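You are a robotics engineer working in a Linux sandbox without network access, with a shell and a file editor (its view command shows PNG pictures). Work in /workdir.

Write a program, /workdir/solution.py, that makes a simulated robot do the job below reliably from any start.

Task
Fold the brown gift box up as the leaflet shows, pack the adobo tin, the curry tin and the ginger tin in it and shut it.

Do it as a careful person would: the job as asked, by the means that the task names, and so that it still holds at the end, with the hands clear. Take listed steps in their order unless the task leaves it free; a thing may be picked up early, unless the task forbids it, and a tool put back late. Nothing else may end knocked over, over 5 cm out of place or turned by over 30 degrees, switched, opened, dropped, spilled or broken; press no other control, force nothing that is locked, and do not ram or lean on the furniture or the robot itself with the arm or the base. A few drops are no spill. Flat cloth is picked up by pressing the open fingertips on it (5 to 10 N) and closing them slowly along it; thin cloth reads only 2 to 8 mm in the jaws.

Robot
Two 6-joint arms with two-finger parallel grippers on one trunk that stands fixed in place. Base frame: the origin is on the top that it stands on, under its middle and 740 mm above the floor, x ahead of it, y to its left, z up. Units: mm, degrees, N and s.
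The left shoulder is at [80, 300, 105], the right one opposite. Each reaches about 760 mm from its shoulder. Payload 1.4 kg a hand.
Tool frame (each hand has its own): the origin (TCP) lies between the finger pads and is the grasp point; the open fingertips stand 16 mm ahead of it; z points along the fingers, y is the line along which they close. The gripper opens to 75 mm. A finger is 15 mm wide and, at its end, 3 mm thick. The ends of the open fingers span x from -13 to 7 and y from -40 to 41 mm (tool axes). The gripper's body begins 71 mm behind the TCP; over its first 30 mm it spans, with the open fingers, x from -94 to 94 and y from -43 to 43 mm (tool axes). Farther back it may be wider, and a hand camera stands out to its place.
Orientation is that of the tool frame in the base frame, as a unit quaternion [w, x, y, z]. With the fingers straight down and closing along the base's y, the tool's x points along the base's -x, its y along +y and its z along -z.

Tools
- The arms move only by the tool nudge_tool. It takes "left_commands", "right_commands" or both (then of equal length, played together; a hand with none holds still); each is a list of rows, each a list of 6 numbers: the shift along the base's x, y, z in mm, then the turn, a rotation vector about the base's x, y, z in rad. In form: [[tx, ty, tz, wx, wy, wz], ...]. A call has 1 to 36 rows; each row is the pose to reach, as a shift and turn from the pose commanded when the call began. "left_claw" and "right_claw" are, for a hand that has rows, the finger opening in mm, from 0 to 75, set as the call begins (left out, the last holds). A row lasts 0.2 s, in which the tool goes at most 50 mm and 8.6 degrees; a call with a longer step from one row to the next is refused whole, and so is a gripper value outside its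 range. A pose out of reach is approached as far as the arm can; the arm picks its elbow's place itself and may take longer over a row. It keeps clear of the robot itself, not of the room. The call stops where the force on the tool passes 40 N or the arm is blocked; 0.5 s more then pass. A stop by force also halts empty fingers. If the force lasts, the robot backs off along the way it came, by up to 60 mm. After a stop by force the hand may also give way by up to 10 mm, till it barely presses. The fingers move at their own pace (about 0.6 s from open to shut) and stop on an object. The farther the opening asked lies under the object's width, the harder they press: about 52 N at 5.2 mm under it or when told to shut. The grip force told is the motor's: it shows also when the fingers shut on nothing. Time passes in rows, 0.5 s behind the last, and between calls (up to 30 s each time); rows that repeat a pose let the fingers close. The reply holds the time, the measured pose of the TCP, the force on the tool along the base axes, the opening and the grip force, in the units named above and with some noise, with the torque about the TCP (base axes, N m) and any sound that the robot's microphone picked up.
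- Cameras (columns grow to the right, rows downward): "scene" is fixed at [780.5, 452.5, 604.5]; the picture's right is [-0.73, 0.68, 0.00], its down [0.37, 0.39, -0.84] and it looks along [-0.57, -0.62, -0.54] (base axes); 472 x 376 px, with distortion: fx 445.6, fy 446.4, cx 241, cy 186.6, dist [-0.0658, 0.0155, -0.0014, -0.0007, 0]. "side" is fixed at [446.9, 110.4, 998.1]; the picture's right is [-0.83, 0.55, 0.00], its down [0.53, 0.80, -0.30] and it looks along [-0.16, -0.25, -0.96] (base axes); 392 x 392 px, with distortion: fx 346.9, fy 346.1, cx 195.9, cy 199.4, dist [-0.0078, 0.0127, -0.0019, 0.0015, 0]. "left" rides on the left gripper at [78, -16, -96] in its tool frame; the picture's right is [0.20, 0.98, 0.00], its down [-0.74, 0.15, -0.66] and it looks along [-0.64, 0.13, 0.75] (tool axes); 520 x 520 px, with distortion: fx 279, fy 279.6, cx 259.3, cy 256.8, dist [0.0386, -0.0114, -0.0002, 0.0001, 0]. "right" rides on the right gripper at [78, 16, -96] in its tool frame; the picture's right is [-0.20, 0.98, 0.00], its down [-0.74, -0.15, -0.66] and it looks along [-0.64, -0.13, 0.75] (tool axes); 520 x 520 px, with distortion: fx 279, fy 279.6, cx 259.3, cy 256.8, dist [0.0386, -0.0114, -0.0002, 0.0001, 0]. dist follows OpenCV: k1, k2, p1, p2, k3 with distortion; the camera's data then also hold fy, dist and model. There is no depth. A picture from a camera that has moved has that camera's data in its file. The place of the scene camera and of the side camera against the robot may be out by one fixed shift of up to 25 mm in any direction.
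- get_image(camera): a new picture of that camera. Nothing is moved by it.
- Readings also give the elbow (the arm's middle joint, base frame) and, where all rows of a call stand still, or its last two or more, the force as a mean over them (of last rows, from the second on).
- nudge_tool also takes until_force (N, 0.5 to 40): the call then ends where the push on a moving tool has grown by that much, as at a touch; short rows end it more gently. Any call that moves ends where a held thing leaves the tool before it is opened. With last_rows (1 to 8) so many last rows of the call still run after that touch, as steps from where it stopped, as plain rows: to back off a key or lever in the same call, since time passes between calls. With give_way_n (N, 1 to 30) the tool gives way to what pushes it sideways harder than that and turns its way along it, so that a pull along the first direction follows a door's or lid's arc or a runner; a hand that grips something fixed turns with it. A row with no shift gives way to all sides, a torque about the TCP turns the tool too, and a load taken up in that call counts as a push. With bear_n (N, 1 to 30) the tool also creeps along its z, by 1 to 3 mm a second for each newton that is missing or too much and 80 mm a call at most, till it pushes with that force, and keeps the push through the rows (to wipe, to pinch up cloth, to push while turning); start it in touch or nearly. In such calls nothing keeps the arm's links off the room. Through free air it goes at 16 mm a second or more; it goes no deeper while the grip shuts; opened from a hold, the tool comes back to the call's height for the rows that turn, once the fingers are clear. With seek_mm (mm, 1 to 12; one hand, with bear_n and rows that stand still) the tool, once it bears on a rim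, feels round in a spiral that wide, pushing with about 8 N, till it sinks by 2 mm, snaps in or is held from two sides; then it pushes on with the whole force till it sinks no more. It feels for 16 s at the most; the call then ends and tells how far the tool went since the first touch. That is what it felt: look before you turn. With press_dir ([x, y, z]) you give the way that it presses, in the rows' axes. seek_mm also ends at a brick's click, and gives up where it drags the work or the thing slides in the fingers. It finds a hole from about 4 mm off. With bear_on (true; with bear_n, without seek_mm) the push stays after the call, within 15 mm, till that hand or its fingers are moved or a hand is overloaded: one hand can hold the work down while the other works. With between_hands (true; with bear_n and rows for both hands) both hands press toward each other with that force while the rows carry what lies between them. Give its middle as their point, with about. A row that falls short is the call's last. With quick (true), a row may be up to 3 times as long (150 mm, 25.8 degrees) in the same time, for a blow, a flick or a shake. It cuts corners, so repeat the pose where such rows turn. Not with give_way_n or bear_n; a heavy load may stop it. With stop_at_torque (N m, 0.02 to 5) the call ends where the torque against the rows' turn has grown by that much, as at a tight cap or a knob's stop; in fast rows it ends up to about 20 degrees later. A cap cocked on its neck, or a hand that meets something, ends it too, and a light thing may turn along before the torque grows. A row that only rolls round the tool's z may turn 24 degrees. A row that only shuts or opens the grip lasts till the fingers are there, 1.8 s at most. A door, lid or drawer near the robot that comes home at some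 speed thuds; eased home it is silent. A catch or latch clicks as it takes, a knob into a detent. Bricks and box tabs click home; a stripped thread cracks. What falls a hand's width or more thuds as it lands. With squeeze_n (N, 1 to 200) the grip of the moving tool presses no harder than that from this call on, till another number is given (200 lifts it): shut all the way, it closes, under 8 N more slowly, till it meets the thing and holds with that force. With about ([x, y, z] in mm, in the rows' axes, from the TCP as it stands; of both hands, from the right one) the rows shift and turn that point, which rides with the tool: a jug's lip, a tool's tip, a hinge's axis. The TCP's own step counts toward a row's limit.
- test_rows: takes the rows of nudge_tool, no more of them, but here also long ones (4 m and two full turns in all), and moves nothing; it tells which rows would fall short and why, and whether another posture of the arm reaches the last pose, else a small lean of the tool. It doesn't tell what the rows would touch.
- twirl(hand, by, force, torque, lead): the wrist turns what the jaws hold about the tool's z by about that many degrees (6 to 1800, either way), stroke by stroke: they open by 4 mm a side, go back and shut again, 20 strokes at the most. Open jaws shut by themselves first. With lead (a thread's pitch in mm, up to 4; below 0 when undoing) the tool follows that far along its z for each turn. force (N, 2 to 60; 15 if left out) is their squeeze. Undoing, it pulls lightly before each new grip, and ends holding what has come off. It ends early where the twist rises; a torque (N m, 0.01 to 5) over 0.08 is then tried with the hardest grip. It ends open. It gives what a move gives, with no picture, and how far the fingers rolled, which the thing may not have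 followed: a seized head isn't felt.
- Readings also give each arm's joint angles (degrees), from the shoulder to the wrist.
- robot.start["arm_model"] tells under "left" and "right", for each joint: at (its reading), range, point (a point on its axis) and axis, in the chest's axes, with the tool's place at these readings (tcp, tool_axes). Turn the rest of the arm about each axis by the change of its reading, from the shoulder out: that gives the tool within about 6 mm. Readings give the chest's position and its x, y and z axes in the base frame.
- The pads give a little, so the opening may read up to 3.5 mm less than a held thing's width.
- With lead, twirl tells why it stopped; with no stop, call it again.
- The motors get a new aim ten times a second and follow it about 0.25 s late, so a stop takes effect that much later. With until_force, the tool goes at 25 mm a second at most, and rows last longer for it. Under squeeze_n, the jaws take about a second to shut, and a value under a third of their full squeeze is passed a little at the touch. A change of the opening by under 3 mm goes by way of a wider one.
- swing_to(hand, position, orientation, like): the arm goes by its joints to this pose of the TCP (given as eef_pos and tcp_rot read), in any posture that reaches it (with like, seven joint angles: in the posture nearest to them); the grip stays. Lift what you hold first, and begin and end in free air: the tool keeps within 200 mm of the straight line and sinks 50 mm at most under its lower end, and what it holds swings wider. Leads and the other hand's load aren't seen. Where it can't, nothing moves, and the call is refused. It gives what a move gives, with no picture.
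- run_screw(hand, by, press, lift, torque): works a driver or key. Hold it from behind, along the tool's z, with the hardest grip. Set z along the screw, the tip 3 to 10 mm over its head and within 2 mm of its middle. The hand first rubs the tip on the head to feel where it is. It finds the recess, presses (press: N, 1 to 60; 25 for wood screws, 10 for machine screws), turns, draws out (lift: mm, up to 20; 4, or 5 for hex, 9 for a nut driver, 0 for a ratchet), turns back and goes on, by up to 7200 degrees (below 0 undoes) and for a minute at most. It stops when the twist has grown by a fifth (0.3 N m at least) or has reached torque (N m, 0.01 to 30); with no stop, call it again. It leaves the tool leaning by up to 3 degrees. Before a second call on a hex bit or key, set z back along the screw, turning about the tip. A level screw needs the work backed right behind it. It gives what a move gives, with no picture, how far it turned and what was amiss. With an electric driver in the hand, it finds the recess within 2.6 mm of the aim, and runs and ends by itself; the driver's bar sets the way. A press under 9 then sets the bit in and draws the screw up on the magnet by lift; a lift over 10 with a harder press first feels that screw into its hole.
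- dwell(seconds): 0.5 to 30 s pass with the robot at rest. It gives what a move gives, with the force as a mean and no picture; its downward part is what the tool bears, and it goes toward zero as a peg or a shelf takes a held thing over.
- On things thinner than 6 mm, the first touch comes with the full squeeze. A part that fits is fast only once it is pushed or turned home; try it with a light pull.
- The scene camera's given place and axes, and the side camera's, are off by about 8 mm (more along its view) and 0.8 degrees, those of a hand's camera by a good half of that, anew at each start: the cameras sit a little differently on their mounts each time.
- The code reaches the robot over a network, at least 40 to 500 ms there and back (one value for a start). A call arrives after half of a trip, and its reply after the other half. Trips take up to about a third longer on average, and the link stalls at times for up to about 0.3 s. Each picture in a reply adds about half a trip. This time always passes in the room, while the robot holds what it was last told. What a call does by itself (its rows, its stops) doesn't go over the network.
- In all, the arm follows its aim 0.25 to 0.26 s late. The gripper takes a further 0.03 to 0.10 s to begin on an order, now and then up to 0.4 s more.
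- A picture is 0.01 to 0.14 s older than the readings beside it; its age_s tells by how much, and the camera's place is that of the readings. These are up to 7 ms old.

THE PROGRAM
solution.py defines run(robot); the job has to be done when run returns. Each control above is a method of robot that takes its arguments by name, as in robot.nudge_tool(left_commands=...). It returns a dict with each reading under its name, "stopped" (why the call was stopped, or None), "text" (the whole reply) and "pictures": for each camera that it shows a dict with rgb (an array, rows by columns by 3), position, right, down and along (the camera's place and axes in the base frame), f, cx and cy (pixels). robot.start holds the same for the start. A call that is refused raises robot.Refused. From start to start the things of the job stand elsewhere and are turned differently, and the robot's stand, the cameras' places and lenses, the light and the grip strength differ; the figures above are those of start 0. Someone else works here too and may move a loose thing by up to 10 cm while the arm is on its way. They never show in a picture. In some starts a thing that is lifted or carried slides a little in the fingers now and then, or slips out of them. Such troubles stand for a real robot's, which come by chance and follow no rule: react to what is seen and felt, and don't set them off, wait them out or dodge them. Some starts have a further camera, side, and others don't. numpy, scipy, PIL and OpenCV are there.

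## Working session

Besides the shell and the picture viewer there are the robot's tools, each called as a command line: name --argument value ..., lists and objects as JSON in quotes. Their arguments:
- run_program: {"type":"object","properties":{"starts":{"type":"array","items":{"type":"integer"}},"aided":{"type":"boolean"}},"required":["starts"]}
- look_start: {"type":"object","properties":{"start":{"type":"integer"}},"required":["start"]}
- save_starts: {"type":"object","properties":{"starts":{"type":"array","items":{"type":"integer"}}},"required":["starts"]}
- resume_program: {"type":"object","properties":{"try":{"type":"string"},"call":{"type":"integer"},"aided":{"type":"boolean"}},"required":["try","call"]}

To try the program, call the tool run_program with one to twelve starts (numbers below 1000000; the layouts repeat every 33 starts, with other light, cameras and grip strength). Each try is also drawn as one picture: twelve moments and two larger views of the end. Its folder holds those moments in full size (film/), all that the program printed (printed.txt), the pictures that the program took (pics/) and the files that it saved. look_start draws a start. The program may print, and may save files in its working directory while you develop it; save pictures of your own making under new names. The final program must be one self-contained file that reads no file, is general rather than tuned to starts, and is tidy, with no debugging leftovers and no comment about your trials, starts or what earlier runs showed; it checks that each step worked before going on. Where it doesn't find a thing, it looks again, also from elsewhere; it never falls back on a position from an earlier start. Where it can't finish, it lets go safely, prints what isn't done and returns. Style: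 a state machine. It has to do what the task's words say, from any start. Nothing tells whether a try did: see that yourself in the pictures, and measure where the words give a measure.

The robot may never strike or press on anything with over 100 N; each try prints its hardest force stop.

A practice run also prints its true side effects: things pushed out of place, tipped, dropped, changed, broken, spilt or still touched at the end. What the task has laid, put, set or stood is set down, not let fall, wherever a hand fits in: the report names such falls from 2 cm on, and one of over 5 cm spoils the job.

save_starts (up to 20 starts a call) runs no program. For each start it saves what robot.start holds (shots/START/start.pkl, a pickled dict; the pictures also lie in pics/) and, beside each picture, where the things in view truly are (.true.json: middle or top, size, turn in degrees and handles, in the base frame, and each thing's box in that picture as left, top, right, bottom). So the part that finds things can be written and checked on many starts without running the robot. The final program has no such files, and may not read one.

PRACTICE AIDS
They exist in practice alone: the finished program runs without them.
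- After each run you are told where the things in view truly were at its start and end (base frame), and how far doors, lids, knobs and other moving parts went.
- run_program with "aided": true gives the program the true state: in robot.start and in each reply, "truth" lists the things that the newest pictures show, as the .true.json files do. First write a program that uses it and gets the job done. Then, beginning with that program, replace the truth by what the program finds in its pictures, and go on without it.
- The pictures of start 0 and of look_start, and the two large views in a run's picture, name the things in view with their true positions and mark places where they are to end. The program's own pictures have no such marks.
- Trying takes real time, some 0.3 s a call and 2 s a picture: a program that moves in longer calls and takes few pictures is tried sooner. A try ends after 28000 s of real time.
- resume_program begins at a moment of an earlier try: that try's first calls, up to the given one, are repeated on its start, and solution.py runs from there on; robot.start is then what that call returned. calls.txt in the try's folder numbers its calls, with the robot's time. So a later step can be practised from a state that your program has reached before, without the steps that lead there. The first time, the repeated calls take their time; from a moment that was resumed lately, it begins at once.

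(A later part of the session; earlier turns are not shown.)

run_program --starts '[48,60,56,59,35,37,38,40,42,49,57,65]' --aided true

```text
start 48: the program ran to its end; ended at 1371 s after 628 calls; force stops 0; side effects: gift box right dust is still touched; picture: runs/099_start48/film.png
truly, at the start (base frame, mm): brown gift box middle [215.0, -47.0, 2.0], turned 18.0 degrees; adobo tin middle [445.0, 263.0, 17.0], turned 71.0 degrees; brown gift box inside top [214.0, -43.0, 3.0], turned 18.0 degrees; curry tin middle [358.0, 279.0, 17.0], turned 80.0 degrees; ginger tin middle [272.0, 295.0, 17.0], turned 89.0 degrees; white tin board middle [358.0, 279.0, 4.0], turned 80.0 degrees; brown gift box right lid wing middle [266.0, 173.0, 2.0], turned to 0.0 degrees (shut 90.0, open 0.0); brown gift box right front ear middle [367.0, -97.0, 2.0], turned to -0.0 degrees (shut 90.0, open 0.0); brown gift box front wall middle [245.0, -138.0, 2.0], turned to 0.0 degrees (shut 90.0, open 0.0); brown gift box right back ear middle [308.0, 84.0, 2.0], turned to 0.0 degrees (shut 90.0, open 0.0); brown gift box right inner wall middle [412.0, 18.0, 2.0], turned to 0.0 degrees (shut 90.0, open 0.0); brown gift box tuck flap middle [127.0, 222.0, 2.0], turned to -0.0 degrees (shut 90.0, open 0.0); brown gift box right wall top middle [379.0, 7.0, 2.0], turned to 0.0 degrees (shut 90.0, open 0.0); brown gift box lid middle [156.0, 135.0, 2.0], turned to -0.0 degrees (shut 90.0, open 0.0); brown gift box right outer wall middle [344.0, -4.0, 2.0], turned to 0.0 degrees (shut 90.0, open 0.0); brown gift box left front ear middle [122.0, -177.0, 2.0], turned to -0.0 degrees (shut 90.0, open 0.0)
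truly, at the end (base frame, mm): brown gift box middle [185.0, 43.0, 2.0], turned -132.0 degrees; adobo tin middle [150.0, 6.0, 12.0], turned -12.0 degrees; brown gift box inside top [188.0, 41.0, 3.0], turned -132.0 degrees; curry tin middle [183.0, 46.0, 12.0], turned -2.0 degrees; ginger tin middle [217.0, 85.0, 12.0], turned -71.0 degrees; brown gift box right lid wing middle [149.0, -82.0, 130.0], turned to 1.0 degrees (shut 90.0, open 0.0); brown gift box right back ear middle [143.0, -54.0, 32.0], turned to 89.6 degrees (shut 90.0, open 0.0); brown gift box right wall top middle [117.0, -31.0, 66.0], turned to 91.0 degrees (shut 90.0, open 0.0); brown gift box lid middle [228.0, 4.0, 129.0], turned to 3.1 degrees (shut 90.0, open 0.0); brown gift box right outer wall middle [115.0, -33.0, 34.0], turned to 89.6 degrees (shut 90.0, open 0.0); brown gift box right inner wall middle [120.0, -28.0, 34.0], turned to 88.4 degrees (shut 90.0, open 0.0); brown gift box back wall middle [232.0, 1.0, 34.0], turned to 91.0 degrees (shut 90.0, open 0.0); brown gift box right front ear middle [89.0, -5.0, 35.0], turned to 89.5 degrees (shut 90.0, open 0.0); brown gift box tuck flap middle [223.0, 8.0, 220.0], turned to -0.0 degrees (shut 90.0, open 0.0); brown gift box front wall middle [135.0, 88.0, 34.0], turned to 85.0 degrees (shut 90.0, open 0.0); brown gift box left lid wing middle [306.0, 90.0, 130.0], turned to 1.1 degrees (shut 90.0, open 0.0)
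truly, parts that move: brown gift box right lid wing turns from 90 (shut) to 0 (open) degrees: 0 at the start, -1.4 to 1.3 on the way, 1 at the end; brown gift box right front ear turns from 90 (shut) to 0 (open) degrees: -0 at the start, -0 to 150.2 on the way, 89.5 at the end; brown gift box front wall turns from 90 (shut) to 0 (open) degrees: 0 at the start, -3.8 to 95 on the way, 85 at the end; brown gift box right back ear turns from 90 (shut) to 0 (open) degrees: 0 at the start, -22.3 to 161.3 on the way, 89.6 at the end; brown gift box right inner wall turns from 90 (shut) to 0 (open) degrees: 0 at the start, 0 to 112.6 on the way, 88.4 at the end; brown gift box tuck flap turns from 90 (shut) to 0 (open) degrees: -0 at the start, -0 to -0 on the way, -0 at the end; brown gift box right wall top turns from 90 (shut) to 0 (open) degrees: 0 at the start, 0 to 93.5 on the way, 91 at the end; brown gift box lid turns from 90 (shut) to 0 (open) degrees: -0 at the start, -1.9 to 11.6 on the way, 3.1 at the end
drag_to_edge: the blank does not slide to the table's edge
drag_to_edge: an arm fell short of its aim
fold_ears: the place [311. 129. 103.] is out of reach
fold_ears: the crease 'left back ear' stands at only 1 degrees
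fold_ears: the crease 'left front ear' stands at only 72 degrees
roll_side: an arm fell short of its aim
fold_wings: the place [ 75.  -1. 109.] is out of reach
['622:fold_wings'] setbacks 7 cpu 214

start 60: the program ran to its end; ended at 1463 s after 681 calls; force stops 1, the hardest at 40 N; side effects: none; picture: runs/099_start60/film.png
truly, at the start (base frame, mm): brown gift box middle [265.0, -307.0, 2.0], turned 125.0 degrees; adobo tin middle [375.0, 114.0, 17.0], turned 110.0 degrees; brown gift box inside top [262.0, -309.0, 3.0], turned 125.0 degrees; curry tin middle [297.0, 72.0, 17.0], turned 119.0 degrees; ginger tin middle [220.0, 30.0, 17.0], turned 128.0 degrees; brown gift box left front ear middle [417.0, -359.0, 2.0], turned to -0.0 degrees (shut 90.0, open 0.0); brown gift box front wall middle [344.0, -252.0, 2.0], turned to 0.0 degrees (shut 90.0, open 0.0); brown gift box left outer wall middle [342.0, -419.0, 2.0], turned to 0.0 degrees (shut 90.0, open 0.0); brown gift box left wall top middle [363.0, -448.0, 2.0], turned to 0.0 degrees (shut 90.0, open 0.0); brown gift box left inner wall middle [383.0, -477.0, 2.0], turned to 0.0 degrees (shut 90.0, open 0.0); brown gift box right front ear middle [270.0, -147.0, 2.0], turned to -0.0 degrees (shut 90.0, open 0.0); brown gift box left back ear middle [260.0, -467.0, 2.0], turned to 0.0 degrees (shut 90.0, open 0.0); brown gift box back wall middle [186.0, -362.0, 2.0], turned to -0.0 degrees (shut 90.0, open 0.0); brown gift box right outer wall middle [187.0, -195.0, 2.0], turned to 0.0 degrees (shut 90.0, open 0.0); white tin board middle [297.0, 72.0, 4.0], turned 119.0 degrees; brown gift box right wall top middle [167.0, -166.0, 2.0], turned to 0.0 degrees (shut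 90.0, open 0.0)
truly, at the end (base frame, mm): white tin board middle [292.0, 77.0, 4.0], turned 118.0 degrees; brown gift box left wall top middle [407.0, 53.0, 67.0], turned to 90.5 degrees (shut 90.0, open 0.0); brown gift box left front ear middle [370.0, 44.0, 35.0], turned to 89.5 degrees (shut 90.0, open 0.0); brown gift box left outer wall middle [406.0, 57.0, 34.0], turned to 89.5 degrees (shut 90.0, open 0.0); brown gift box left inner wall middle [408.0, 50.0, 34.0], turned to 88.9 degrees (shut 90.0, open 0.0); brown gift box left lid wing middle [414.0, 47.0, 40.0], turned to 89.1 degrees (shut 90.0, open 0.0); brown gift box right front ear middle [419.0, -150.0, 35.0], turned to 89.5 degrees (shut 90.0, open 0.0); brown gift box right wall top middle [456.0, -141.0, 67.0], turned to 90.2 degrees (shut 90.0, open 0.0); brown gift box right outer wall middle [457.0, -144.0, 34.0], turned to 89.5 degrees (shut 90.0, open 0.0); brown gift box right inner wall middle [455.0, -137.0, 35.0], turned to 89.2 degrees (shut 90.0, open 0.0); brown gift box right lid wing middle [459.0, -132.0, 40.0], turned to 89.1 degrees (shut 90.0, open 0.0); brown gift box lid middle [437.0, -42.0, 64.0], turned to 95.4 degrees (shut 90.0, open 0.0); brown gift box front wall middle [367.0, -60.0, 34.0], turned to 84.6 degrees (shut 90.0, open 0.0); brown gift box tuck flap middle [374.0, -58.0, 33.0], turned to 83.6 degrees (shut 90.0, open 0.0); brown gift box back wall middle [495.0, -27.0, 34.0], turned to 86.7 degrees (shut 90.0, open 0.0)
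truly, parts that move: brown gift box left front ear turns from 90 (shut) to 0 (open) degrees: -0 at the start, -0 to 149.1 on the way, 89.5 at the end; brown gift box front wall turns from 90 (shut) to 0 (open) degrees: 0 at the start, -3.2 to 94.7 on the way, 84.6 at the end; brown gift box left outer wall turns from 90 (shut) to 0 (open) degrees: 0 at the start, -0.1 to 90.4 on the way, 89.5 at the end; brown gift box left wall top turns from 90 (shut) to 0 (open) degrees: 0 at the start, -0.1 to 99.4 on the way, 90.5 at the end; brown gift box left inner wall turns from 90 (shut) to 0 (open) degrees: 0 at the start, 0 to 106 on the way, 88.9 at the end; brown gift box right front ear turns from 90 (shut) to 0 (open) degrees: -0 at the start, -0 to 151.2 on the way, 89.5 at the end; brown gift box left back ear turns from 90 (shut) to 0 (open) degrees: 0 at the start, -34.7 to 161.9 on the way, 89.6 at the end; brown gift box back wall turns from 90 (shut) to 0 (open) degrees: -0 at the start, -0.4 to 149.5 on the way, 86.7 at the end
drag_to_edge: stopped in row 7 (right hand): the force on the tool passed its limit at 40 N (the readings are from after the stop); the commanded pose is now the measured one
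drag_to_edge: the blank does not slide to the table's edge
fold_ears: the crease 'right front ear' stands at only 80 degrees
roll_side: the right hand has not got the doubled side wall
['679:finish'] setbacks 4 cpu 204

start 56: the program ran to its end; ended at 1019 s after 425 calls; force stops 0; side effects: none; picture: runs/099_start56/film.png
truly, at the start (base frame, mm): brown gift box middle [294.0, -226.0, 2.0], turned 107.0 degrees; adobo tin middle [139.0, 182.0, 17.0], turned -110.0 degrees; brown gift box inside top [290.0, -227.0, 3.0], turned 107.0 degrees; curry tin middle [225.0, 164.0, 17.0], turned -101.0 degrees; ginger tin middle [311.0, 147.0, 17.0], turned -92.0 degrees; brown gift box left front ear middle [424.0, -320.0, 2.0], turned to -0.0 degrees (shut 90.0, open 0.0); brown gift box left outer wall middle [335.0, -355.0, 2.0], turned to 0.0 degrees (shut 90.0, open 0.0); brown gift box front wall middle [386.0, -197.0, 2.0], turned to 0.0 degrees (shut 90.0, open 0.0); brown gift box left wall top middle [346.0, -389.0, 2.0], turned to 0.0 degrees (shut 90.0, open 0.0); brown gift box left inner wall middle [356.0, -423.0, 2.0], turned to 0.0 degrees (shut 90.0, open 0.0); brown gift box left back ear middle [242.0, -377.0, 2.0], turned to 0.0 degrees (shut 90.0, open 0.0); brown gift box back wall middle [202.0, -255.0, 2.0], turned to -0.0 degrees (shut 90.0, open 0.0); white tin board middle [225.0, 164.0, 4.0], turned -101.0 degrees; brown gift box right front ear middle [347.0, -74.0, 2.0], turned to -0.0 degrees (shut 90.0, open 0.0); brown gift box right outer wall middle [254.0, -96.0, 2.0], turned to 0.0 degrees (shut 90.0, open 0.0); brown gift box left lid wing middle [145.0, -394.0, 2.0], turned to 0.0 degrees (shut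 90.0, open 0.0)
truly, at the end (base frame, mm): brown gift box middle [334.0, -124.0, 2.0], turned -95.0 degrees; white tin board middle [225.0, 164.0, 4.0], turned -101.0 degrees; brown gift box right wall top middle [325.0, -224.0, 67.0], turned to 90.7 degrees (shut 90.0, open 0.0); brown gift box right outer wall middle [325.0, -228.0, 34.0], turned to 89.6 degrees (shut 90.0, open 0.0); brown gift box right inner wall middle [325.0, -220.0, 34.0], turned to 88.7 degrees (shut 90.0, open 0.0); brown gift box lid middle [337.0, -125.0, 64.0], turned to 93.7 degrees (shut 90.0, open 0.0); brown gift box left wall top middle [343.0, -25.0, 67.0], turned to 90.3 degrees (shut 90.0, open 0.0); brown gift box tuck flap middle [274.0, -119.0, 33.0], turned to 85.5 degrees (shut 90.0, open 0.0); brown gift box front wall middle [267.0, -118.0, 34.0], turned to 84.7 degrees (shut 90.0, open 0.0); brown gift box left front ear middle [305.0, -21.0, 35.0], turned to 89.5 degrees (shut 90.0, open 0.0); brown gift box back wall middle [399.0, -130.0, 34.0], turned to 88.4 degrees (shut 90.0, open 0.0); brown gift box left outer wall middle [343.0, -21.0, 34.0], turned to 89.6 degrees (shut 90.0, open 0.0); brown gift box left inner wall middle [343.0, -28.0, 34.0], turned to 89.1 degrees (shut 90.0, open 0.0)
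truly, parts that move: brown gift box left front ear turns from 90 (shut) to 0 (open) degrees: -0 at the start, -0 to 155.4 on the way, 89.5 at the end; brown gift box left outer wall turns from 90 (shut) to 0 (open) degrees: 0 at the start, 0 to 90.5 on the way, 89.6 at the end; brown gift box front wall turns from 90 (shut) to 0 (open) degrees: 0 at the start, -3.7 to 95.4 on the way, 84.7 at the end; brown gift box left wall top turns from 90 (shut) to 0 (open) degrees: 0 at the start, 0 to 98.3 on the way, 90.3 at the end; brown gift box left inner wall turns from 90 (shut) to 0 (open) degrees: 0 at the start, 0 to 110.5 on the way, 89.1 at the end; brown gift box left back ear turns from 90 (shut) to 0 (open) degrees: 0 at the start, -31.3 to 157.5 on the way, 89.6 at the end; brown gift box back wall turns from 90 (shut) to 0 (open) degrees: -0 at the start, -0.7 to 148.8 on the way, 88.4 at the end; brown gift box right front ear turns from 90 (shut) to 0 (open) degrees: -0 at the start, -0 to 153 on the way, 89.5 at the end
['423:finish'] setbacks 0 cpu 108

start 59: the program ran to its end; ended at 1017 s after 452 calls; force stops 1, the hardest at 40 N; side effects: none; picture: runs/099_start59/film.png
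truly, at the start (base frame, mm): brown gift box middle [300.0, -200.0, 2.0], turned 79.0 degrees; adobo tin middle [164.0, 186.0, 17.0], turned -93.0 degrees; brown gift box inside top [296.0, -200.0, 3.0], turned 79.0 degrees; curry tin middle [251.0, 195.0, 17.0], turned -84.0 degrees; ginger tin middle [339.0, 204.0, 17.0], turned -75.0 degrees; brown gift box left front ear middle [369.0, -345.0, 2.0], turned to -0.0 degrees (shut 90.0, open 0.0); brown gift box front wall middle [394.0, -219.0, 2.0], turned to 0.0 degrees (shut 90.0, open 0.0); brown gift box left outer wall middle [274.0, -334.0, 2.0], turned to 0.0 degrees (shut 90.0, open 0.0); brown gift box left wall top middle [267.0, -369.0, 2.0], turned to 0.0 degrees (shut 90.0, open 0.0); white tin board middle [251.0, 195.0, 4.0], turned -84.0 degrees; brown gift box left inner wall middle [260.0, -404.0, 2.0], turned to 0.0 degrees (shut 90.0, open 0.0); brown gift box right front ear middle [418.0, -92.0, 2.0], turned to -0.0 degrees (shut 90.0, open 0.0); brown gift box left back ear middle [182.0, -309.0, 2.0], turned to 0.0 degrees (shut 90.0, open 0.0); brown gift box back wall middle [205.0, -182.0, 2.0], turned to -0.0 degrees (shut 90.0, open 0.0); brown gift box right outer wall middle [326.0, -67.0, 2.0], turned to 0.0 degrees (shut 90.0, open 0.0); brown gift box right wall top middle [333.0, -32.0, 2.0], turned to 0.0 degrees (shut 90.0, open 0.0)
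truly, at the end (base frame, mm): brown gift box middle [347.0, -112.0, 2.0], turned -90.0 degrees; white tin board middle [251.0, 195.0, 4.0], turned -84.0 degrees; brown gift box right wall top middle [348.0, -212.0, 67.0], turned to 90.4 degrees (shut 90.0, open 0.0); brown gift box right front ear middle [309.0, -212.0, 35.0], turned to 89.5 degrees (shut 90.0, open 0.0); brown gift box right outer wall middle [348.0, -215.0, 34.0], turned to 89.5 degrees (shut 90.0, open 0.0); brown gift box right inner wall middle [348.0, -208.0, 34.0], turned to 89.0 degrees (shut 90.0, open 0.0); brown gift box left wall top middle [347.0, -11.0, 67.0], turned to 90.7 degrees (shut 90.0, open 0.0); brown gift box left front ear middle [308.0, -12.0, 35.0], turned to 89.5 degrees (shut 90.0, open 0.0); brown gift box left outer wall middle [347.0, -8.0, 34.0], turned to 89.5 degrees (shut 90.0, open 0.0); brown gift box left inner wall middle [347.0, -15.0, 34.0], turned to 88.7 degrees (shut 90.0, open 0.0); brown gift box left lid wing middle [352.0, -19.0, 40.0], turned to 89.1 degrees (shut 90.0, open 0.0); brown gift box lid middle [352.0, -112.0, 64.0], turned to 95.2 degrees (shut 90.0, open 0.0); brown gift box front wall middle [280.0, -112.0, 34.0], turned to 84.7 degrees (shut 90.0, open 0.0); brown gift box tuck flap middle [288.0, -112.0, 33.0], turned to 83.9 degrees (shut 90.0, open 0.0); brown gift box back wall middle [413.0, -111.0, 34.0], turned to 86.9 degrees (shut 90.0, open 0.0)
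truly, parts that move: brown gift box left front ear turns from 90 (shut) to 0 (open) degrees: -0 at the start, -0 to 156.6 on the way, 89.5 at the end; brown gift box front wall turns from 90 (shut) to 0 (open) degrees: 0 at the start, -3.9 to 92.9 on the way, 84.7 at the end; brown gift box left outer wall turns from 90 (shut) to 0 (open) degrees: 0 at the start, -1 to 90.4 on the way, 89.5 at the end; brown gift box left wall top turns from 90 (shut) to 0 (open) degrees: 0 at the start, -0.2 to 98.1 on the way, 90.7 at the end; brown gift box left inner wall turns from 90 (shut) to 0 (open) degrees: 0 at the start, -0.1 to 106.1 on the way, 88.7 at the end; brown gift box right front ear turns from 90 (shut) to 0 (open) degrees: -0 at the start, -0 to 152.9 on the way, 89.5 at the end; brown gift box left back ear turns from 90 (shut) to 0 (open) degrees: 0 at the start, -34.8 to 154.5 on the way, 89.6 at the end; brown gift box back wall turns from 90 (shut) to 0 (open) degrees: -0 at the start, -1.3 to 95.4 on the way, 86.9 at the end
turn_round: stopped in row 3 (right hand): the force on the tool passed its limit at 40 N (the readings are from after the stop); the commanded pose is now the measured one
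['450:finish'] setbacks 1 cpu 121

start 35: the program ran to its end; ended at 1016 s after 457 calls; force stops 1, the hardest at 40 N; side effects: none; picture: runs/099_start35/film.png
truly, at the start (base frame, mm): brown gift box middle [234.0, -229.0, 2.0], turned 122.0 degrees; adobo tin middle [109.0, 135.0, 17.0], turned -89.0 degrees; brown gift box inside top [231.0, -231.0, 3.0], turned 122.0 degrees; curry tin middle [196.0, 150.0, 17.0], turned -80.0 degrees; ginger tin middle [283.0, 165.0, 17.0], turned -71.0 degrees; brown gift box left front ear middle [383.0, -289.0, 2.0], turned to -0.0 degrees (shut 90.0, open 0.0); brown gift box left outer wall middle [306.0, -345.0, 2.0], turned to 0.0 degrees (shut 90.0, open 0.0); brown gift box left wall top middle [325.0, -375.0, 2.0], turned to 0.0 degrees (shut 90.0, open 0.0); brown gift box left inner wall middle [343.0, -405.0, 2.0], turned to 0.0 degrees (shut 90.0, open 0.0); brown gift box front wall middle [316.0, -179.0, 2.0], turned to 0.0 degrees (shut 90.0, open 0.0); brown gift box left back ear middle [221.0, -388.0, 2.0], turned to 0.0 degrees (shut 90.0, open 0.0); white tin board middle [196.0, 150.0, 4.0], turned -80.0 degrees; brown gift box back wall middle [152.0, -280.0, 2.0], turned to -0.0 degrees (shut 90.0, open 0.0); brown gift box right front ear middle [248.0, -69.0, 2.0], turned to -0.0 degrees (shut 90.0, open 0.0); brown gift box right outer wall middle [163.0, -113.0, 2.0], turned to 0.0 degrees (shut 90.0, open 0.0); brown gift box left lid wing middle [131.0, -429.0, 2.0], turned to 0.0 degrees (shut 90.0, open 0.0)
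truly, at the end (base frame, mm): brown gift box middle [322.0, -113.0, 2.0], turned -91.0 degrees; white tin board middle [198.0, 157.0, 4.0], turned -80.0 degrees; brown gift box right wall top middle [320.0, -213.0, 67.0], turned to 90.3 degrees (shut 90.0, open 0.0); brown gift box right outer wall middle [320.0, -217.0, 34.0], turned to 89.6 degrees (shut 90.0, open 0.0); brown gift box right front ear middle [281.0, -212.0, 35.0], turned to 89.5 degrees (shut 90.0, open 0.0); brown gift box right inner wall middle [320.0, -210.0, 34.0], turned to 89.1 degrees (shut 90.0, open 0.0); brown gift box left wall top middle [324.0, -13.0, 67.0], turned to 90.1 degrees (shut 90.0, open 0.0); brown gift box left front ear middle [286.0, -12.0, 35.0], turned to 89.5 degrees (shut 90.0, open 0.0); brown gift box left outer wall middle [324.0, -10.0, 34.0], turned to 89.6 degrees (shut 90.0, open 0.0); brown gift box lid middle [324.0, -113.0, 64.0], turned to 92.9 degrees (shut 90.0, open 0.0); brown gift box left inner wall middle [324.0, -17.0, 35.0], turned to 89.3 degrees (shut 90.0, open 0.0); brown gift box left lid wing middle [326.0, -21.0, 40.0], turned to 89.1 degrees (shut 90.0, open 0.0); brown gift box tuck flap middle [262.0, -112.0, 33.0], turned to 86.4 degrees (shut 90.0, open 0.0); brown gift box front wall middle [255.0, -112.0, 34.0], turned to 84.6 degrees (shut 90.0, open 0.0); brown gift box back wall middle [386.0, -115.0, 34.0], turned to 89.3 degrees (shut 90.0, open 0.0)
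truly, parts that move: brown gift box left front ear turns from 90 (shut) to 0 (open) degrees: -0 at the start, -0 to 154 on the way, 89.5 at the end; brown gift box left outer wall turns from 90 (shut) to 0 (open) degrees: 0 at the start, -0.6 to 90.4 on the way, 89.6 at the end; brown gift box left wall top turns from 90 (shut) to 0 (open) degrees: 0 at the start, -0.1 to 99.3 on the way, 90.1 at the end; brown gift box left inner wall turns from 90 (shut) to 0 (open) degrees: 0 at the start, 0 to 105.5 on the way, 89.3 at the end; brown gift box front wall turns from 90 (shut) to 0 (open) degrees: 0 at the start, -3 to 94.6 on the way, 84.6 at the end; brown gift box left back ear turns from 90 (shut) to 0 (open) degrees: 0 at the start, -29.4 to 158.1 on the way, 89.6 at the end; brown gift box back wall turns from 90 (shut) to 0 (open) degrees: -0 at the start, -0.6 to 148.3 on the way, 89.3 at the end; brown gift box right front ear turns from 90 (shut) to 0 (open) degrees: -0 at the start, -0 to 152.3 on the way, 89.5 at the end
turn_round: stopped in row 2 (right hand): the force on the tool passed its limit at 40 N (the readings are from after the stop); the commanded pose is now the measured one
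['455:finish'] setbacks 1 cpu 119

start 37: the program ran to its end; ended at 912 s after 384 calls; force stops 0; side effects: none; picture: runs/099_start37/film.png
truly, at the start (base frame, mm): brown gift box middle [281.0, -108.0, 2.0], turned 61.0 degrees; adobo tin middle [248.0, 191.0, 17.0], turned -1.0 degrees; brown gift box inside top [277.0, -106.0, 3.0], turned 61.0 degrees; curry tin middle [235.0, 278.0, 17.0], turned 8.0 degrees; ginger tin middle [222.0, 365.0, 17.0], turned 17.0 degrees; brown gift box left front ear middle [302.0, -266.0, 2.0], turned to -0.0 degrees (shut 90.0, open 0.0); brown gift box front wall middle [365.0, -154.0, 2.0], turned to 0.0 degrees (shut 90.0, open 0.0); white tin board middle [235.0, 278.0, 4.0], turned 8.0 degrees; brown gift box left outer wall middle [215.0, -227.0, 2.0], turned to 0.0 degrees (shut 90.0, open 0.0); brown gift box left wall top middle [198.0, -258.0, 2.0], turned to 0.0 degrees (shut 90.0, open 0.0); brown gift box right inner wall middle [381.0, 74.0, 2.0], turned to 0.0 degrees (shut 90.0, open 0.0); brown gift box left inner wall middle [181.0, -289.0, 2.0], turned to 0.0 degrees (shut 90.0, open 0.0); brown gift box right wall top middle [364.0, 43.0, 2.0], turned to 0.0 degrees (shut 90.0, open 0.0); brown gift box right front ear middle [426.0, -41.0, 2.0], turned to -0.0 degrees (shut 90.0, open 0.0); brown gift box right back ear middle [259.0, 51.0, 2.0], turned to 0.0 degrees (shut 90.0, open 0.0); brown gift box right outer wall middle [346.0, 11.0, 2.0], turned to 0.0 degrees (shut 90.0, open 0.0)
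truly, at the end (base frame, mm): brown gift box middle [349.0, -111.0, 2.0], turned -93.0 degrees; adobo tin middle [332.0, -162.0, 12.0], turned -16.0 degrees; brown gift box inside top [353.0, -111.0, 3.0], turned -93.0 degrees; curry tin middle [340.0, -110.0, 12.0], turned -123.0 degrees; ginger tin middle [345.0, -54.0, 12.0], turned -139.0 degrees; white tin board middle [235.0, 278.0, 4.0], turned 8.0 degrees; brown gift box right wall top middle [343.0, -211.0, 67.0], turned to 87.9 degrees (shut 90.0, open 0.0); brown gift box right front ear middle [304.0, -209.0, 35.0], turned to 89.5 degrees (shut 90.0, open 0.0); brown gift box right outer wall middle [343.0, -215.0, 34.0], turned to 89.5 degrees (shut 90.0, open 0.0); brown gift box right inner wall middle [343.0, -207.0, 35.0], turned to 91.5 degrees (shut 90.0, open 0.0); brown gift box right lid wing middle [348.0, -204.0, 40.0], turned to 89.1 degrees (shut 90.0, open 0.0); brown gift box right back ear middle [380.0, -213.0, 34.0], turned to 89.5 degrees (shut 90.0, open 0.0); brown gift box left front ear middle [316.0, -9.0, 35.0], turned to 89.5 degrees (shut 90.0, open 0.0); brown gift box left wall top middle [354.0, -11.0, 67.0], turned to 87.0 degrees (shut 90.0, open 0.0); brown gift box left outer wall middle [354.0, -8.0, 34.0], turned to 89.5 degrees (shut 90.0, open 0.0); brown gift box lid middle [354.0, -111.0, 64.0], turned to 95.3 degrees (shut 90.0, open 0.0)
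truly, parts that move: brown gift box left front ear turns from 90 (shut) to 0 (open) degrees: -0 at the start, -0 to 156.8 on the way, 89.5 at the end; brown gift box front wall turns from 90 (shut) to 0 (open) degrees: 0 at the start, -1.7 to 92.9 on the way, 84.4 at the end; brown gift box left outer wall turns from 90 (shut) to 0 (open) degrees: 0 at the start, -0.9 to 90.4 on the way, 89.5 at the end; brown gift box left wall top turns from 90 (shut) to 0 (open) degrees: 0 at the start, 0 to 98.6 on the way, 87 at the end; brown gift box right inner wall turns from 90 (shut) to 0 (open) degrees: 0 at the start, -0.1 to 111.1 on the way, 91.5 at the end; brown gift box left inner wall turns from 90 (shut) to 0 (open) degrees: 0 at the start, 0 to 111 on the way, 92.3 at the end; brown gift box right wall top turns from 90 (shut) to 0 (open) degrees: 0 at the start, -0.1 to 91.8 on the way, 87.9 at the end; brown gift box right front ear turns from 90 (shut) to 0 (open) degrees: -0 at the start, -0.9 to 149.1 on the way, 89.5 at the end
NO SIDE
['382:finish'] setbacks 0 cpu 88

start 38: the program ran to its end; ended at 1047 s after 455 calls; force stops 1, the hardest at 40 N; side effects: gift box on the floor; adobo tin on the floor; curry tin on the floor; ginger tin on the floor; picture: runs/099_start38/film.png
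truly, at the start (base frame, mm): brown gift box middle [264.0, 146.0, 2.0], turned 64.0 degrees; adobo tin middle [369.0, 609.0, 17.0], turned 64.0 degrees; brown gift box inside top [261.0, 148.0, 3.0], turned 64.0 degrees; curry tin middle [285.0, 635.0, 17.0], turned 73.0 degrees; ginger tin middle [201.0, 661.0, 17.0], turned 82.0 degrees; brown gift box right inner wall middle [356.0, 332.0, 2.0], turned to 0.0 degrees (shut 90.0, open 0.0); brown gift box right wall top middle [340.0, 300.0, 2.0], turned to 0.0 degrees (shut 90.0, open 0.0); brown gift box right front ear middle [407.0, 220.0, 2.0], turned to -0.0 degrees (shut 90.0, open 0.0); brown gift box right outer wall middle [324.0, 268.0, 2.0], turned to 0.0 degrees (shut 90.0, open 0.0); brown gift box right back ear middle [236.0, 304.0, 2.0], turned to 0.0 degrees (shut 90.0, open 0.0); brown gift box front wall middle [351.0, 104.0, 2.0], turned to 0.0 degrees (shut 90.0, open 0.0); brown gift box back wall middle [178.0, 189.0, 2.0], turned to -0.0 degrees (shut 90.0, open 0.0); brown gift box right lid wing middle [143.0, 336.0, 2.0], turned to 0.0 degrees (shut 90.0, open 0.0); brown gift box left front ear middle [293.0, -11.0, 2.0], turned to -0.0 degrees (shut 90.0, open 0.0); brown gift box lid middle [93.0, 231.0, 2.0], turned to 0.0 degrees (shut 90.0, open 0.0); brown gift box left outer wall middle [204.0, 24.0, 2.0], turned to 0.0 degrees (shut 90.0, open 0.0)
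truly, at the end (base frame, mm): brown gift box middle [563.0, -82.0, -635.0], turned 135.0 degrees; adobo tin middle [737.0, -33.0, -715.0], turned -103.0 degrees; brown gift box inside top [561.0, -86.0, -635.0], turned 135.0 degrees; white tin board middle [287.0, 635.0, 4.0], turned 72.0 degrees
truly, parts that move: brown gift box right inner wall turns from 90 (shut) to 0 (open) degrees: 0 at the start, -0.5 to 109.7 on the way, 89.3 at the end; brown gift box right wall top turns from 90 (shut) to 0 (open) degrees: 0 at the start, -0.7 to 98.5 on the way, 90.1 at the end; brown gift box right front ear turns from 90 (shut) to 0 (open) degrees: -0 at the start, -0 to 153.8 on the way, 89.6 at the end; brown gift box right outer wall turns from 90 (shut) to 0 (open) degrees: 0 at the start, -1.5 to 90.4 on the way, 89.6 at the end; brown gift box right back ear turns from 90 (shut) to 0 (open) degrees: 0 at the start, -46.5 to 158.2 on the way, 89.6 at the end; brown gift box front wall turns from 90 (shut) to 0 (open) degrees: 0 at the start, -2 to 93 on the way, 89.2 at the end; brown gift box back wall turns from 90 (shut) to 0 (open) degrees: -0 at the start, -0.3 to 95.5 on the way, 91.2 at the end; brown gift box right lid wing turns from 90 (shut) to 0 (open) degrees: 0 at the start, 0 to 98.6 on the way, 88.1 at the end
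turn_round: stopped in row 3 (left hand): the force on the tool passed its limit at 40 N (the readings are from after the stop); the commanded pose is now the measured one
['453:finish'] setbacks 1 cpu 127

start 40: the program ran to its end; ended at 1003 s after 428 calls; force stops 0; side effects: none; picture: runs/099_start40/film.png
truly, at the start (base frame, mm): brown gift box middle [250.0, -202.0, 2.0], turned 107.0 degrees; adobo tin middle [255.0, 99.0, 17.0], turned 80.0 degrees; brown gift box inside top [246.0, -203.0, 3.0], turned 107.0 degrees; curry tin middle [167.0, 100.0, 17.0], turned 89.0 degrees; ginger tin middle [79.0, 101.0, 17.0], turned 98.0 degrees; brown gift box left front ear middle [380.0, -296.0, 2.0], turned to -0.0 degrees (shut 90.0, open 0.0); brown gift box left outer wall middle [291.0, -332.0, 2.0], turned to 0.0 degrees (shut 90.0, open 0.0); brown gift box left wall top middle [302.0, -366.0, 2.0], turned to 0.0 degrees (shut 90.0, open 0.0); brown gift box front wall middle [342.0, -173.0, 2.0], turned to 0.0 degrees (shut 90.0, open 0.0); brown gift box left inner wall middle [312.0, -400.0, 2.0], turned to 0.0 degrees (shut 90.0, open 0.0); brown gift box left back ear middle [198.0, -353.0, 2.0], turned to 0.0 degrees (shut 90.0, open 0.0); brown gift box back wall middle [158.0, -231.0, 2.0], turned to -0.0 degrees (shut 90.0, open 0.0); brown gift box right front ear middle [302.0, -51.0, 2.0], turned to -0.0 degrees (shut 90.0, open 0.0); brown gift box right outer wall middle [209.0, -72.0, 2.0], turned to 0.0 degrees (shut 90.0, open 0.0); white tin board middle [167.0, 100.0, 4.0], turned 89.0 degrees; brown gift box left lid wing middle [101.0, -371.0, 2.0], turned to 0.0 degrees (shut 90.0, open 0.0)
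truly, at the end (base frame, mm): brown gift box middle [344.0, -117.0, 2.0], turned -94.0 degrees; brown gift box right wall top middle [337.0, -216.0, 67.0], turned to 90.4 degrees (shut 90.0, open 0.0); brown gift box right outer wall middle [336.0, -220.0, 34.0], turned to 89.6 degrees (shut 90.0, open 0.0); brown gift box right inner wall middle [337.0, -213.0, 34.0], turned to 88.9 degrees (shut 90.0, open 0.0); brown gift box right lid wing middle [338.0, -209.0, 40.0], turned to 89.1 degrees (shut 90.0, open 0.0); white tin board middle [161.0, 100.0, 4.0], turned 90.0 degrees; brown gift box lid middle [345.0, -117.0, 64.0], turned to 91.8 degrees (shut 90.0, open 0.0); brown gift box left wall top middle [351.0, -17.0, 67.0], turned to 89.9 degrees (shut 90.0, open 0.0); brown gift box left front ear middle [313.0, -14.0, 35.0], turned to 89.5 degrees (shut 90.0, open 0.0); brown gift box tuck flap middle [283.0, -112.0, 33.0], turned to 87.6 degrees (shut 90.0, open 0.0); brown gift box front wall middle [277.0, -112.0, 34.0], turned to 84.6 degrees (shut 90.0, open 0.0); brown gift box left outer wall middle [351.0, -13.0, 34.0], turned to 89.6 degrees (shut 90.0, open 0.0); brown gift box left inner wall middle [351.0, -20.0, 35.0], turned to 89.5 degrees (shut 90.0, open 0.0); brown gift box back wall middle [407.0, -121.0, 34.0], turned to 90.3 degrees (shut 90.0, open 0.0); brown gift box left lid wing middle [351.0, -24.0, 40.0], turned to 89.1 degrees (shut 90.0, open 0.0)
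truly, parts that move: brown gift box left front ear turns from 90 (shut) to 0 (open) degrees: -0 at the start, -0 to 155.3 on the way, 89.5 at the end; brown gift box left outer wall turns from 90 (shut) to 0 (open) degrees: 0 at the start, 0 to 90.4 on the way, 89.6 at the end; brown gift box left wall top turns from 90 (shut) to 0 (open) degrees: 0 at the start, 0 to 98.5 on the way, 89.9 at the end; brown gift box front wall turns from 90 (shut) to 0 (open) degrees: 0 at the start, -4.4 to 94.5 on the way, 84.6 at the end; brown gift box left inner wall turns from 90 (shut) to 0 (open) degrees: 0 at the start, 0 to 110.2 on the way, 89.5 at the end; brown gift box left back ear turns from 90 (shut) to 0 (open) degrees: 0 at the start, -27.8 to 155.5 on the way, 89.6 at the end; brown gift box back wall turns from 90 (shut) to 0 (open) degrees: -0 at the start, -1.3 to 92.1 on the way, 90.3 at the end; brown gift box right front ear turns from 90 (shut) to 0 (open) degrees: -0 at the start, -0 to 151.8 on the way, 89.5 at the end
['426:finish'] setbacks 0 cpu 108

start 42: the program ran to its end; ended at 1050 s after 397 calls; force stops 0; side effects: none; picture: runs/099_start42/film.png
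truly, at the start (base frame, mm): brown gift box middle [244.0, 203.0, 2.0], turned 123.0 degrees; adobo tin middle [150.0, 591.0, 17.0], turned -149.0 degrees; brown gift box inside top [241.0, 201.0, 3.0], turned 123.0 degrees; curry tin middle [207.0, 524.0, 17.0], turned -140.0 degrees; ginger tin middle [264.0, 457.0, 17.0], turned -131.0 degrees; brown gift box front wall middle [325.0, 256.0, 2.0], turned to 0.0 degrees (shut 90.0, open 0.0); brown gift box left front ear middle [394.0, 148.0, 2.0], turned to -0.0 degrees (shut 90.0, open 0.0); brown gift box right front ear middle [253.0, 363.0, 2.0], turned to -0.0 degrees (shut 90.0, open 0.0); brown gift box left outer wall middle [318.0, 89.0, 2.0], turned to 0.0 degrees (shut 90.0, open 0.0); brown gift box right outer wall middle [170.0, 317.0, 2.0], turned to 0.0 degrees (shut 90.0, open 0.0); brown gift box left wall top middle [338.0, 59.0, 2.0], turned to 0.0 degrees (shut 90.0, open 0.0); brown gift box right wall top middle [150.0, 347.0, 2.0], turned to 0.0 degrees (shut 90.0, open 0.0); brown gift box left inner wall middle [357.0, 30.0, 2.0], turned to 0.0 degrees (shut 90.0, open 0.0); brown gift box back wall middle [163.0, 150.0, 2.0], turned to -0.0 degrees (shut 90.0, open 0.0); brown gift box right inner wall middle [131.0, 377.0, 2.0], turned to 0.0 degrees (shut 90.0, open 0.0); white tin board middle [207.0, 524.0, 4.0], turned -140.0 degrees
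truly, at the end (base frame, mm): brown gift box middle [314.0, 117.0, 2.0], turned -85.0 degrees; adobo tin middle [316.0, 63.0, 12.0], turned 56.0 degrees; brown gift box inside top [318.0, 118.0, 3.0], turned -85.0 degrees; curry tin middle [309.0, 114.0, 12.0], turned 55.0 degrees; ginger tin middle [305.0, 166.0, 12.0], turned 105.0 degrees; white tin board middle [205.0, 528.0, 4.0], turned -140.0 degrees; brown gift box left wall top middle [305.0, 217.0, 67.0], turned to 90.3 degrees (shut 90.0, open 0.0); brown gift box left outer wall middle [305.0, 220.0, 34.0], turned to 89.6 degrees (shut 90.0, open 0.0); brown gift box left front ear middle [267.0, 213.0, 35.0], turned to 89.5 degrees (shut 90.0, open 0.0); brown gift box left inner wall middle [305.0, 213.0, 35.0], turned to 89.1 degrees (shut 90.0, open 0.0); brown gift box left back ear middle [341.0, 220.0, 33.0], turned to 89.6 degrees (shut 90.0, open 0.0); brown gift box left lid wing middle [309.0, 210.0, 40.0], turned to 89.1 degrees (shut 90.0, open 0.0); brown gift box right wall top middle [324.0, 18.0, 67.0], turned to 89.6 degrees (shut 90.0, open 0.0); brown gift box right front ear middle [285.0, 14.0, 35.0], turned to 89.5 degrees (shut 90.0, open 0.0); brown gift box right outer wall middle [324.0, 14.0, 34.0], turned to 89.6 degrees (shut 90.0, open 0.0); brown gift box right inner wall middle [323.0, 21.0, 35.0], turned to 89.7 degrees (shut 90.0, open 0.0)
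truly, parts that move: brown gift box front wall turns from 90 (shut) to 0 (open) degrees: 0 at the start, -2.2 to 93.7 on the way, 84.6 at the end; brown gift box left front ear turns from 90 (shut) to 0 (open) degrees: -0 at the start, -0.3 to 151.9 on the way, 89.5 at the end; brown gift box right front ear turns from 90 (shut) to 0 (open) degrees: -0 at the start, -0 to 152.8 on the way, 89.5 at the end; brown gift box left outer wall turns from 90 (shut) to 0 (open) degrees: 0 at the start, -1.2 to 90.4 on the way, 89.6 at the end; brown gift box right outer wall turns from 90 (shut) to 0 (open) degrees: 0 at the start, -0.1 to 90.4 on the way, 89.6 at the end; brown gift box left wall top turns from 90 (shut) to 0 (open) degrees: 0 at the start, 0 to 95 on the way, 90.3 at the end; brown gift box right wall top turns from 90 (shut) to 0 (open) degrees: 0 at the start, 0 to 98.4 on the way, 89.6 at the end; brown gift box left inner wall turns from 90 (shut) to 0 (open) degrees: 0 at the start, 0 to 112.7 on the way, 89.1 at the end
NO SIDE
['395:finish'] setbacks 0 cpu 92

start 49: the program ran to its end; ended at 941 s after 429 calls; force stops 0; side effects: none; picture: runs/099_start49/film.png
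truly, at the start (base frame, mm): brown gift box middle [340.0, 205.0, 2.0], turned 67.0 degrees; adobo tin middle [162.0, 615.0, 17.0], turned -121.0 degrees; brown gift box inside top [336.0, 207.0, 3.0], turned 67.0 degrees; curry tin middle [244.0, 583.0, 17.0], turned -112.0 degrees; ginger tin middle [325.0, 550.0, 17.0], turned -103.0 degrees; brown gift box right outer wall middle [392.0, 331.0, 2.0], turned to 0.0 degrees (shut 90.0, open 0.0); brown gift box right wall top middle [406.0, 364.0, 2.0], turned to 0.0 degrees (shut 90.0, open 0.0); brown gift box right front ear middle [477.0, 288.0, 2.0], turned to -0.0 degrees (shut 90.0, open 0.0); brown gift box right inner wall middle [419.0, 397.0, 2.0], turned to 0.0 degrees (shut 90.0, open 0.0); brown gift box right back ear middle [301.0, 361.0, 2.0], turned to 0.0 degrees (shut 90.0, open 0.0); brown gift box front wall middle [429.0, 168.0, 2.0], turned to 0.0 degrees (shut 90.0, open 0.0); brown gift box back wall middle [251.0, 242.0, 2.0], turned to -0.0 degrees (shut 90.0, open 0.0); brown gift box right lid wing middle [207.0, 387.0, 2.0], turned to 0.0 degrees (shut 90.0, open 0.0); brown gift box lid middle [163.0, 279.0, 2.0], turned to -0.0 degrees (shut 90.0, open 0.0); brown gift box left outer wall middle [288.0, 80.0, 2.0], turned to 0.0 degrees (shut 90.0, open 0.0); brown gift box left front ear middle [378.0, 50.0, 2.0], turned to -0.0 degrees (shut 90.0, open 0.0)
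truly, at the end (base frame, mm): brown gift box middle [413.0, 72.0, 2.0], turned -94.0 degrees; white tin board middle [244.0, 583.0, 4.0], turned -112.0 degrees; brown gift box right wall top middle [407.0, -28.0, 67.0], turned to 90.7 degrees (shut 90.0, open 0.0); brown gift box left front ear middle [382.0, 174.0, 35.0], turned to 89.5 degrees (shut 90.0, open 0.0); brown gift box right front ear middle [369.0, -26.0, 35.0], turned to 89.5 degrees (shut 90.0, open 0.0); brown gift box right outer wall middle [406.0, -32.0, 34.0], turned to 89.5 degrees (shut 90.0, open 0.0); brown gift box left wall top middle [420.0, 172.0, 66.0], turned to 91.5 degrees (shut 90.0, open 0.0); brown gift box right inner wall middle [407.0, -25.0, 34.0], turned to 88.6 degrees (shut 90.0, open 0.0); brown gift box left outer wall middle [420.0, 175.0, 34.0], turned to 89.5 degrees (shut 90.0, open 0.0); brown gift box right lid wing middle [411.0, -21.0, 40.0], turned to 89.1 degrees (shut 90.0, open 0.0); brown gift box left inner wall middle [420.0, 168.0, 34.0], turned to 87.8 degrees (shut 90.0, open 0.0); brown gift box left lid wing middle [424.0, 164.0, 40.0], turned to 89.1 degrees (shut 90.0, open 0.0); brown gift box front wall middle [347.0, 76.0, 34.0], turned to 84.8 degrees (shut 90.0, open 0.0); brown gift box tuck flap middle [354.0, 76.0, 33.0], turned to 84.6 degrees (shut 90.0, open 0.0); brown gift box lid middle [418.0, 71.0, 64.0], turned to 94.5 degrees (shut 90.0, open 0.0); brown gift box back wall middle [479.0, 67.0, 34.0], turned to 87.6 degrees (shut 90.0, open 0.0)
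truly, parts that move: brown gift box right outer wall turns from 90 (shut) to 0 (open) degrees: 0 at the start, 0 to 90.4 on the way, 89.5 at the end; brown gift box right wall top turns from 90 (shut) to 0 (open) degrees: 0 at the start, 0 to 98.3 on the way, 90.7 at the end; brown gift box right front ear turns from 90 (shut) to 0 (open) degrees: -0 at the start, -0 to 151.1 on the way, 89.5 at the end; brown gift box right inner wall turns from 90 (shut) to 0 (open) degrees: 0 at the start, 0 to 110.2 on the way, 88.6 at the end; brown gift box right back ear turns from 90 (shut) to 0 (open) degrees: 0 at the start, -27.8 to 160 on the way, 89.6 at the end; brown gift box front wall turns from 90 (shut) to 0 (open) degrees: 0 at the start, -3.5 to 95.7 on the way, 84.8 at the end; brown gift box back wall turns from 90 (shut) to 0 (open) degrees: -0 at the start, -1 to 92.1 on the way, 87.6 at the end; brown gift box right lid wing turns from 90 (shut) to 0 (open) degrees: 0 at the start, -1.2 to 98 on the way, 89.1 at the end
['427:finish'] setbacks 0 cpu 105

start 57: the program ran to its end; ended at 1353 s after 559 calls; force stops 1, the hardest at 40 N; side effects: gift box right front ear is still touched; gift box right back ear is still touched; gift box left side is still touched; gift box left inner is still touched; picture: runs/099_start57/film.png
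truly, at the start (base frame, mm): brown gift box middle [325.0, 6.0, 2.0], turned 112.0 degrees; adobo tin middle [277.0, 308.0, 17.0], turned 20.0 degrees; brown gift box inside top [321.0, 4.0, 3.0], turned 112.0 degrees; curry tin middle [234.0, 385.0, 17.0], turned 29.0 degrees; ginger tin middle [192.0, 462.0, 17.0], turned 38.0 degrees; brown gift box left inner wall middle [401.0, -187.0, 2.0], turned to 0.0 degrees (shut 90.0, open 0.0); brown gift box left wall top middle [388.0, -154.0, 2.0], turned to 0.0 degrees (shut 90.0, open 0.0); brown gift box left outer wall middle [375.0, -121.0, 2.0], turned to 0.0 degrees (shut 90.0, open 0.0); brown gift box left back ear middle [284.0, -149.0, 2.0], turned to 0.0 degrees (shut 90.0, open 0.0); brown gift box left front ear middle [461.0, -79.0, 2.0], turned to -0.0 degrees (shut 90.0, open 0.0); white tin board middle [234.0, 385.0, 4.0], turned 29.0 degrees; brown gift box left lid wing middle [189.0, -173.0, 2.0], turned to 0.0 degrees (shut 90.0, open 0.0); brown gift box back wall middle [235.0, -30.0, 2.0], turned to -0.0 degrees (shut 90.0, open 0.0); brown gift box front wall middle [414.0, 41.0, 2.0], turned to 0.0 degrees (shut 90.0, open 0.0); brown gift box lid middle [147.0, -65.0, 2.0], turned to -0.0 degrees (shut 90.0, open 0.0); brown gift box tuck flap middle [62.0, -99.0, 2.0], turned to -0.0 degrees (shut 90.0, open 0.0)
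truly, at the end (base frame, mm): brown gift box middle [377.0, -134.0, 2.0], turned -104.0 degrees; adobo tin middle [277.0, 308.0, 17.0], turned 20.0 degrees; brown gift box inside top [380.0, -135.0, 3.0], turned -104.0 degrees; curry tin middle [234.0, 385.0, 17.0], turned 29.0 degrees; ginger tin middle [192.0, 462.0, 17.0], turned 38.0 degrees; brown gift box left front ear middle [363.0, -28.0, 35.0], turned to 89.5 degrees (shut 90.0, open 0.0); brown gift box left inner wall middle [399.0, -40.0, 35.0], turned to 93.9 degrees (shut 90.0, open 0.0); brown gift box left outer wall middle [401.0, -33.0, 34.0], turned to 89.6 degrees (shut 90.0, open 0.0); brown gift box right front ear middle [316.0, -223.0, 35.0], turned to 89.0 degrees (shut 90.0, open 0.0); brown gift box left wall top middle [400.0, -37.0, 67.0], turned to 86.5 degrees (shut 90.0, open 0.0); brown gift box right back ear middle [389.0, -240.0, 34.0], turned to 88.6 degrees (shut 90.0, open 0.0); brown gift box right outer wall middle [345.0, -266.0, 2.0], turned to 0.0 degrees (shut 90.0, open 0.0); brown gift box left back ear middle [436.0, -45.0, 34.0], turned to 89.5 degrees (shut 90.0, open 0.0); brown gift box right wall top middle [336.0, -301.0, 2.0], turned to 0.5 degrees (shut 90.0, open 0.0); brown gift box front wall middle [311.0, -118.0, 34.0], turned to 84.2 degrees (shut 90.0, open 0.0); brown gift box right inner wall middle [328.0, -336.0, 2.0], turned to -0.0 degrees (shut 90.0, open 0.0)
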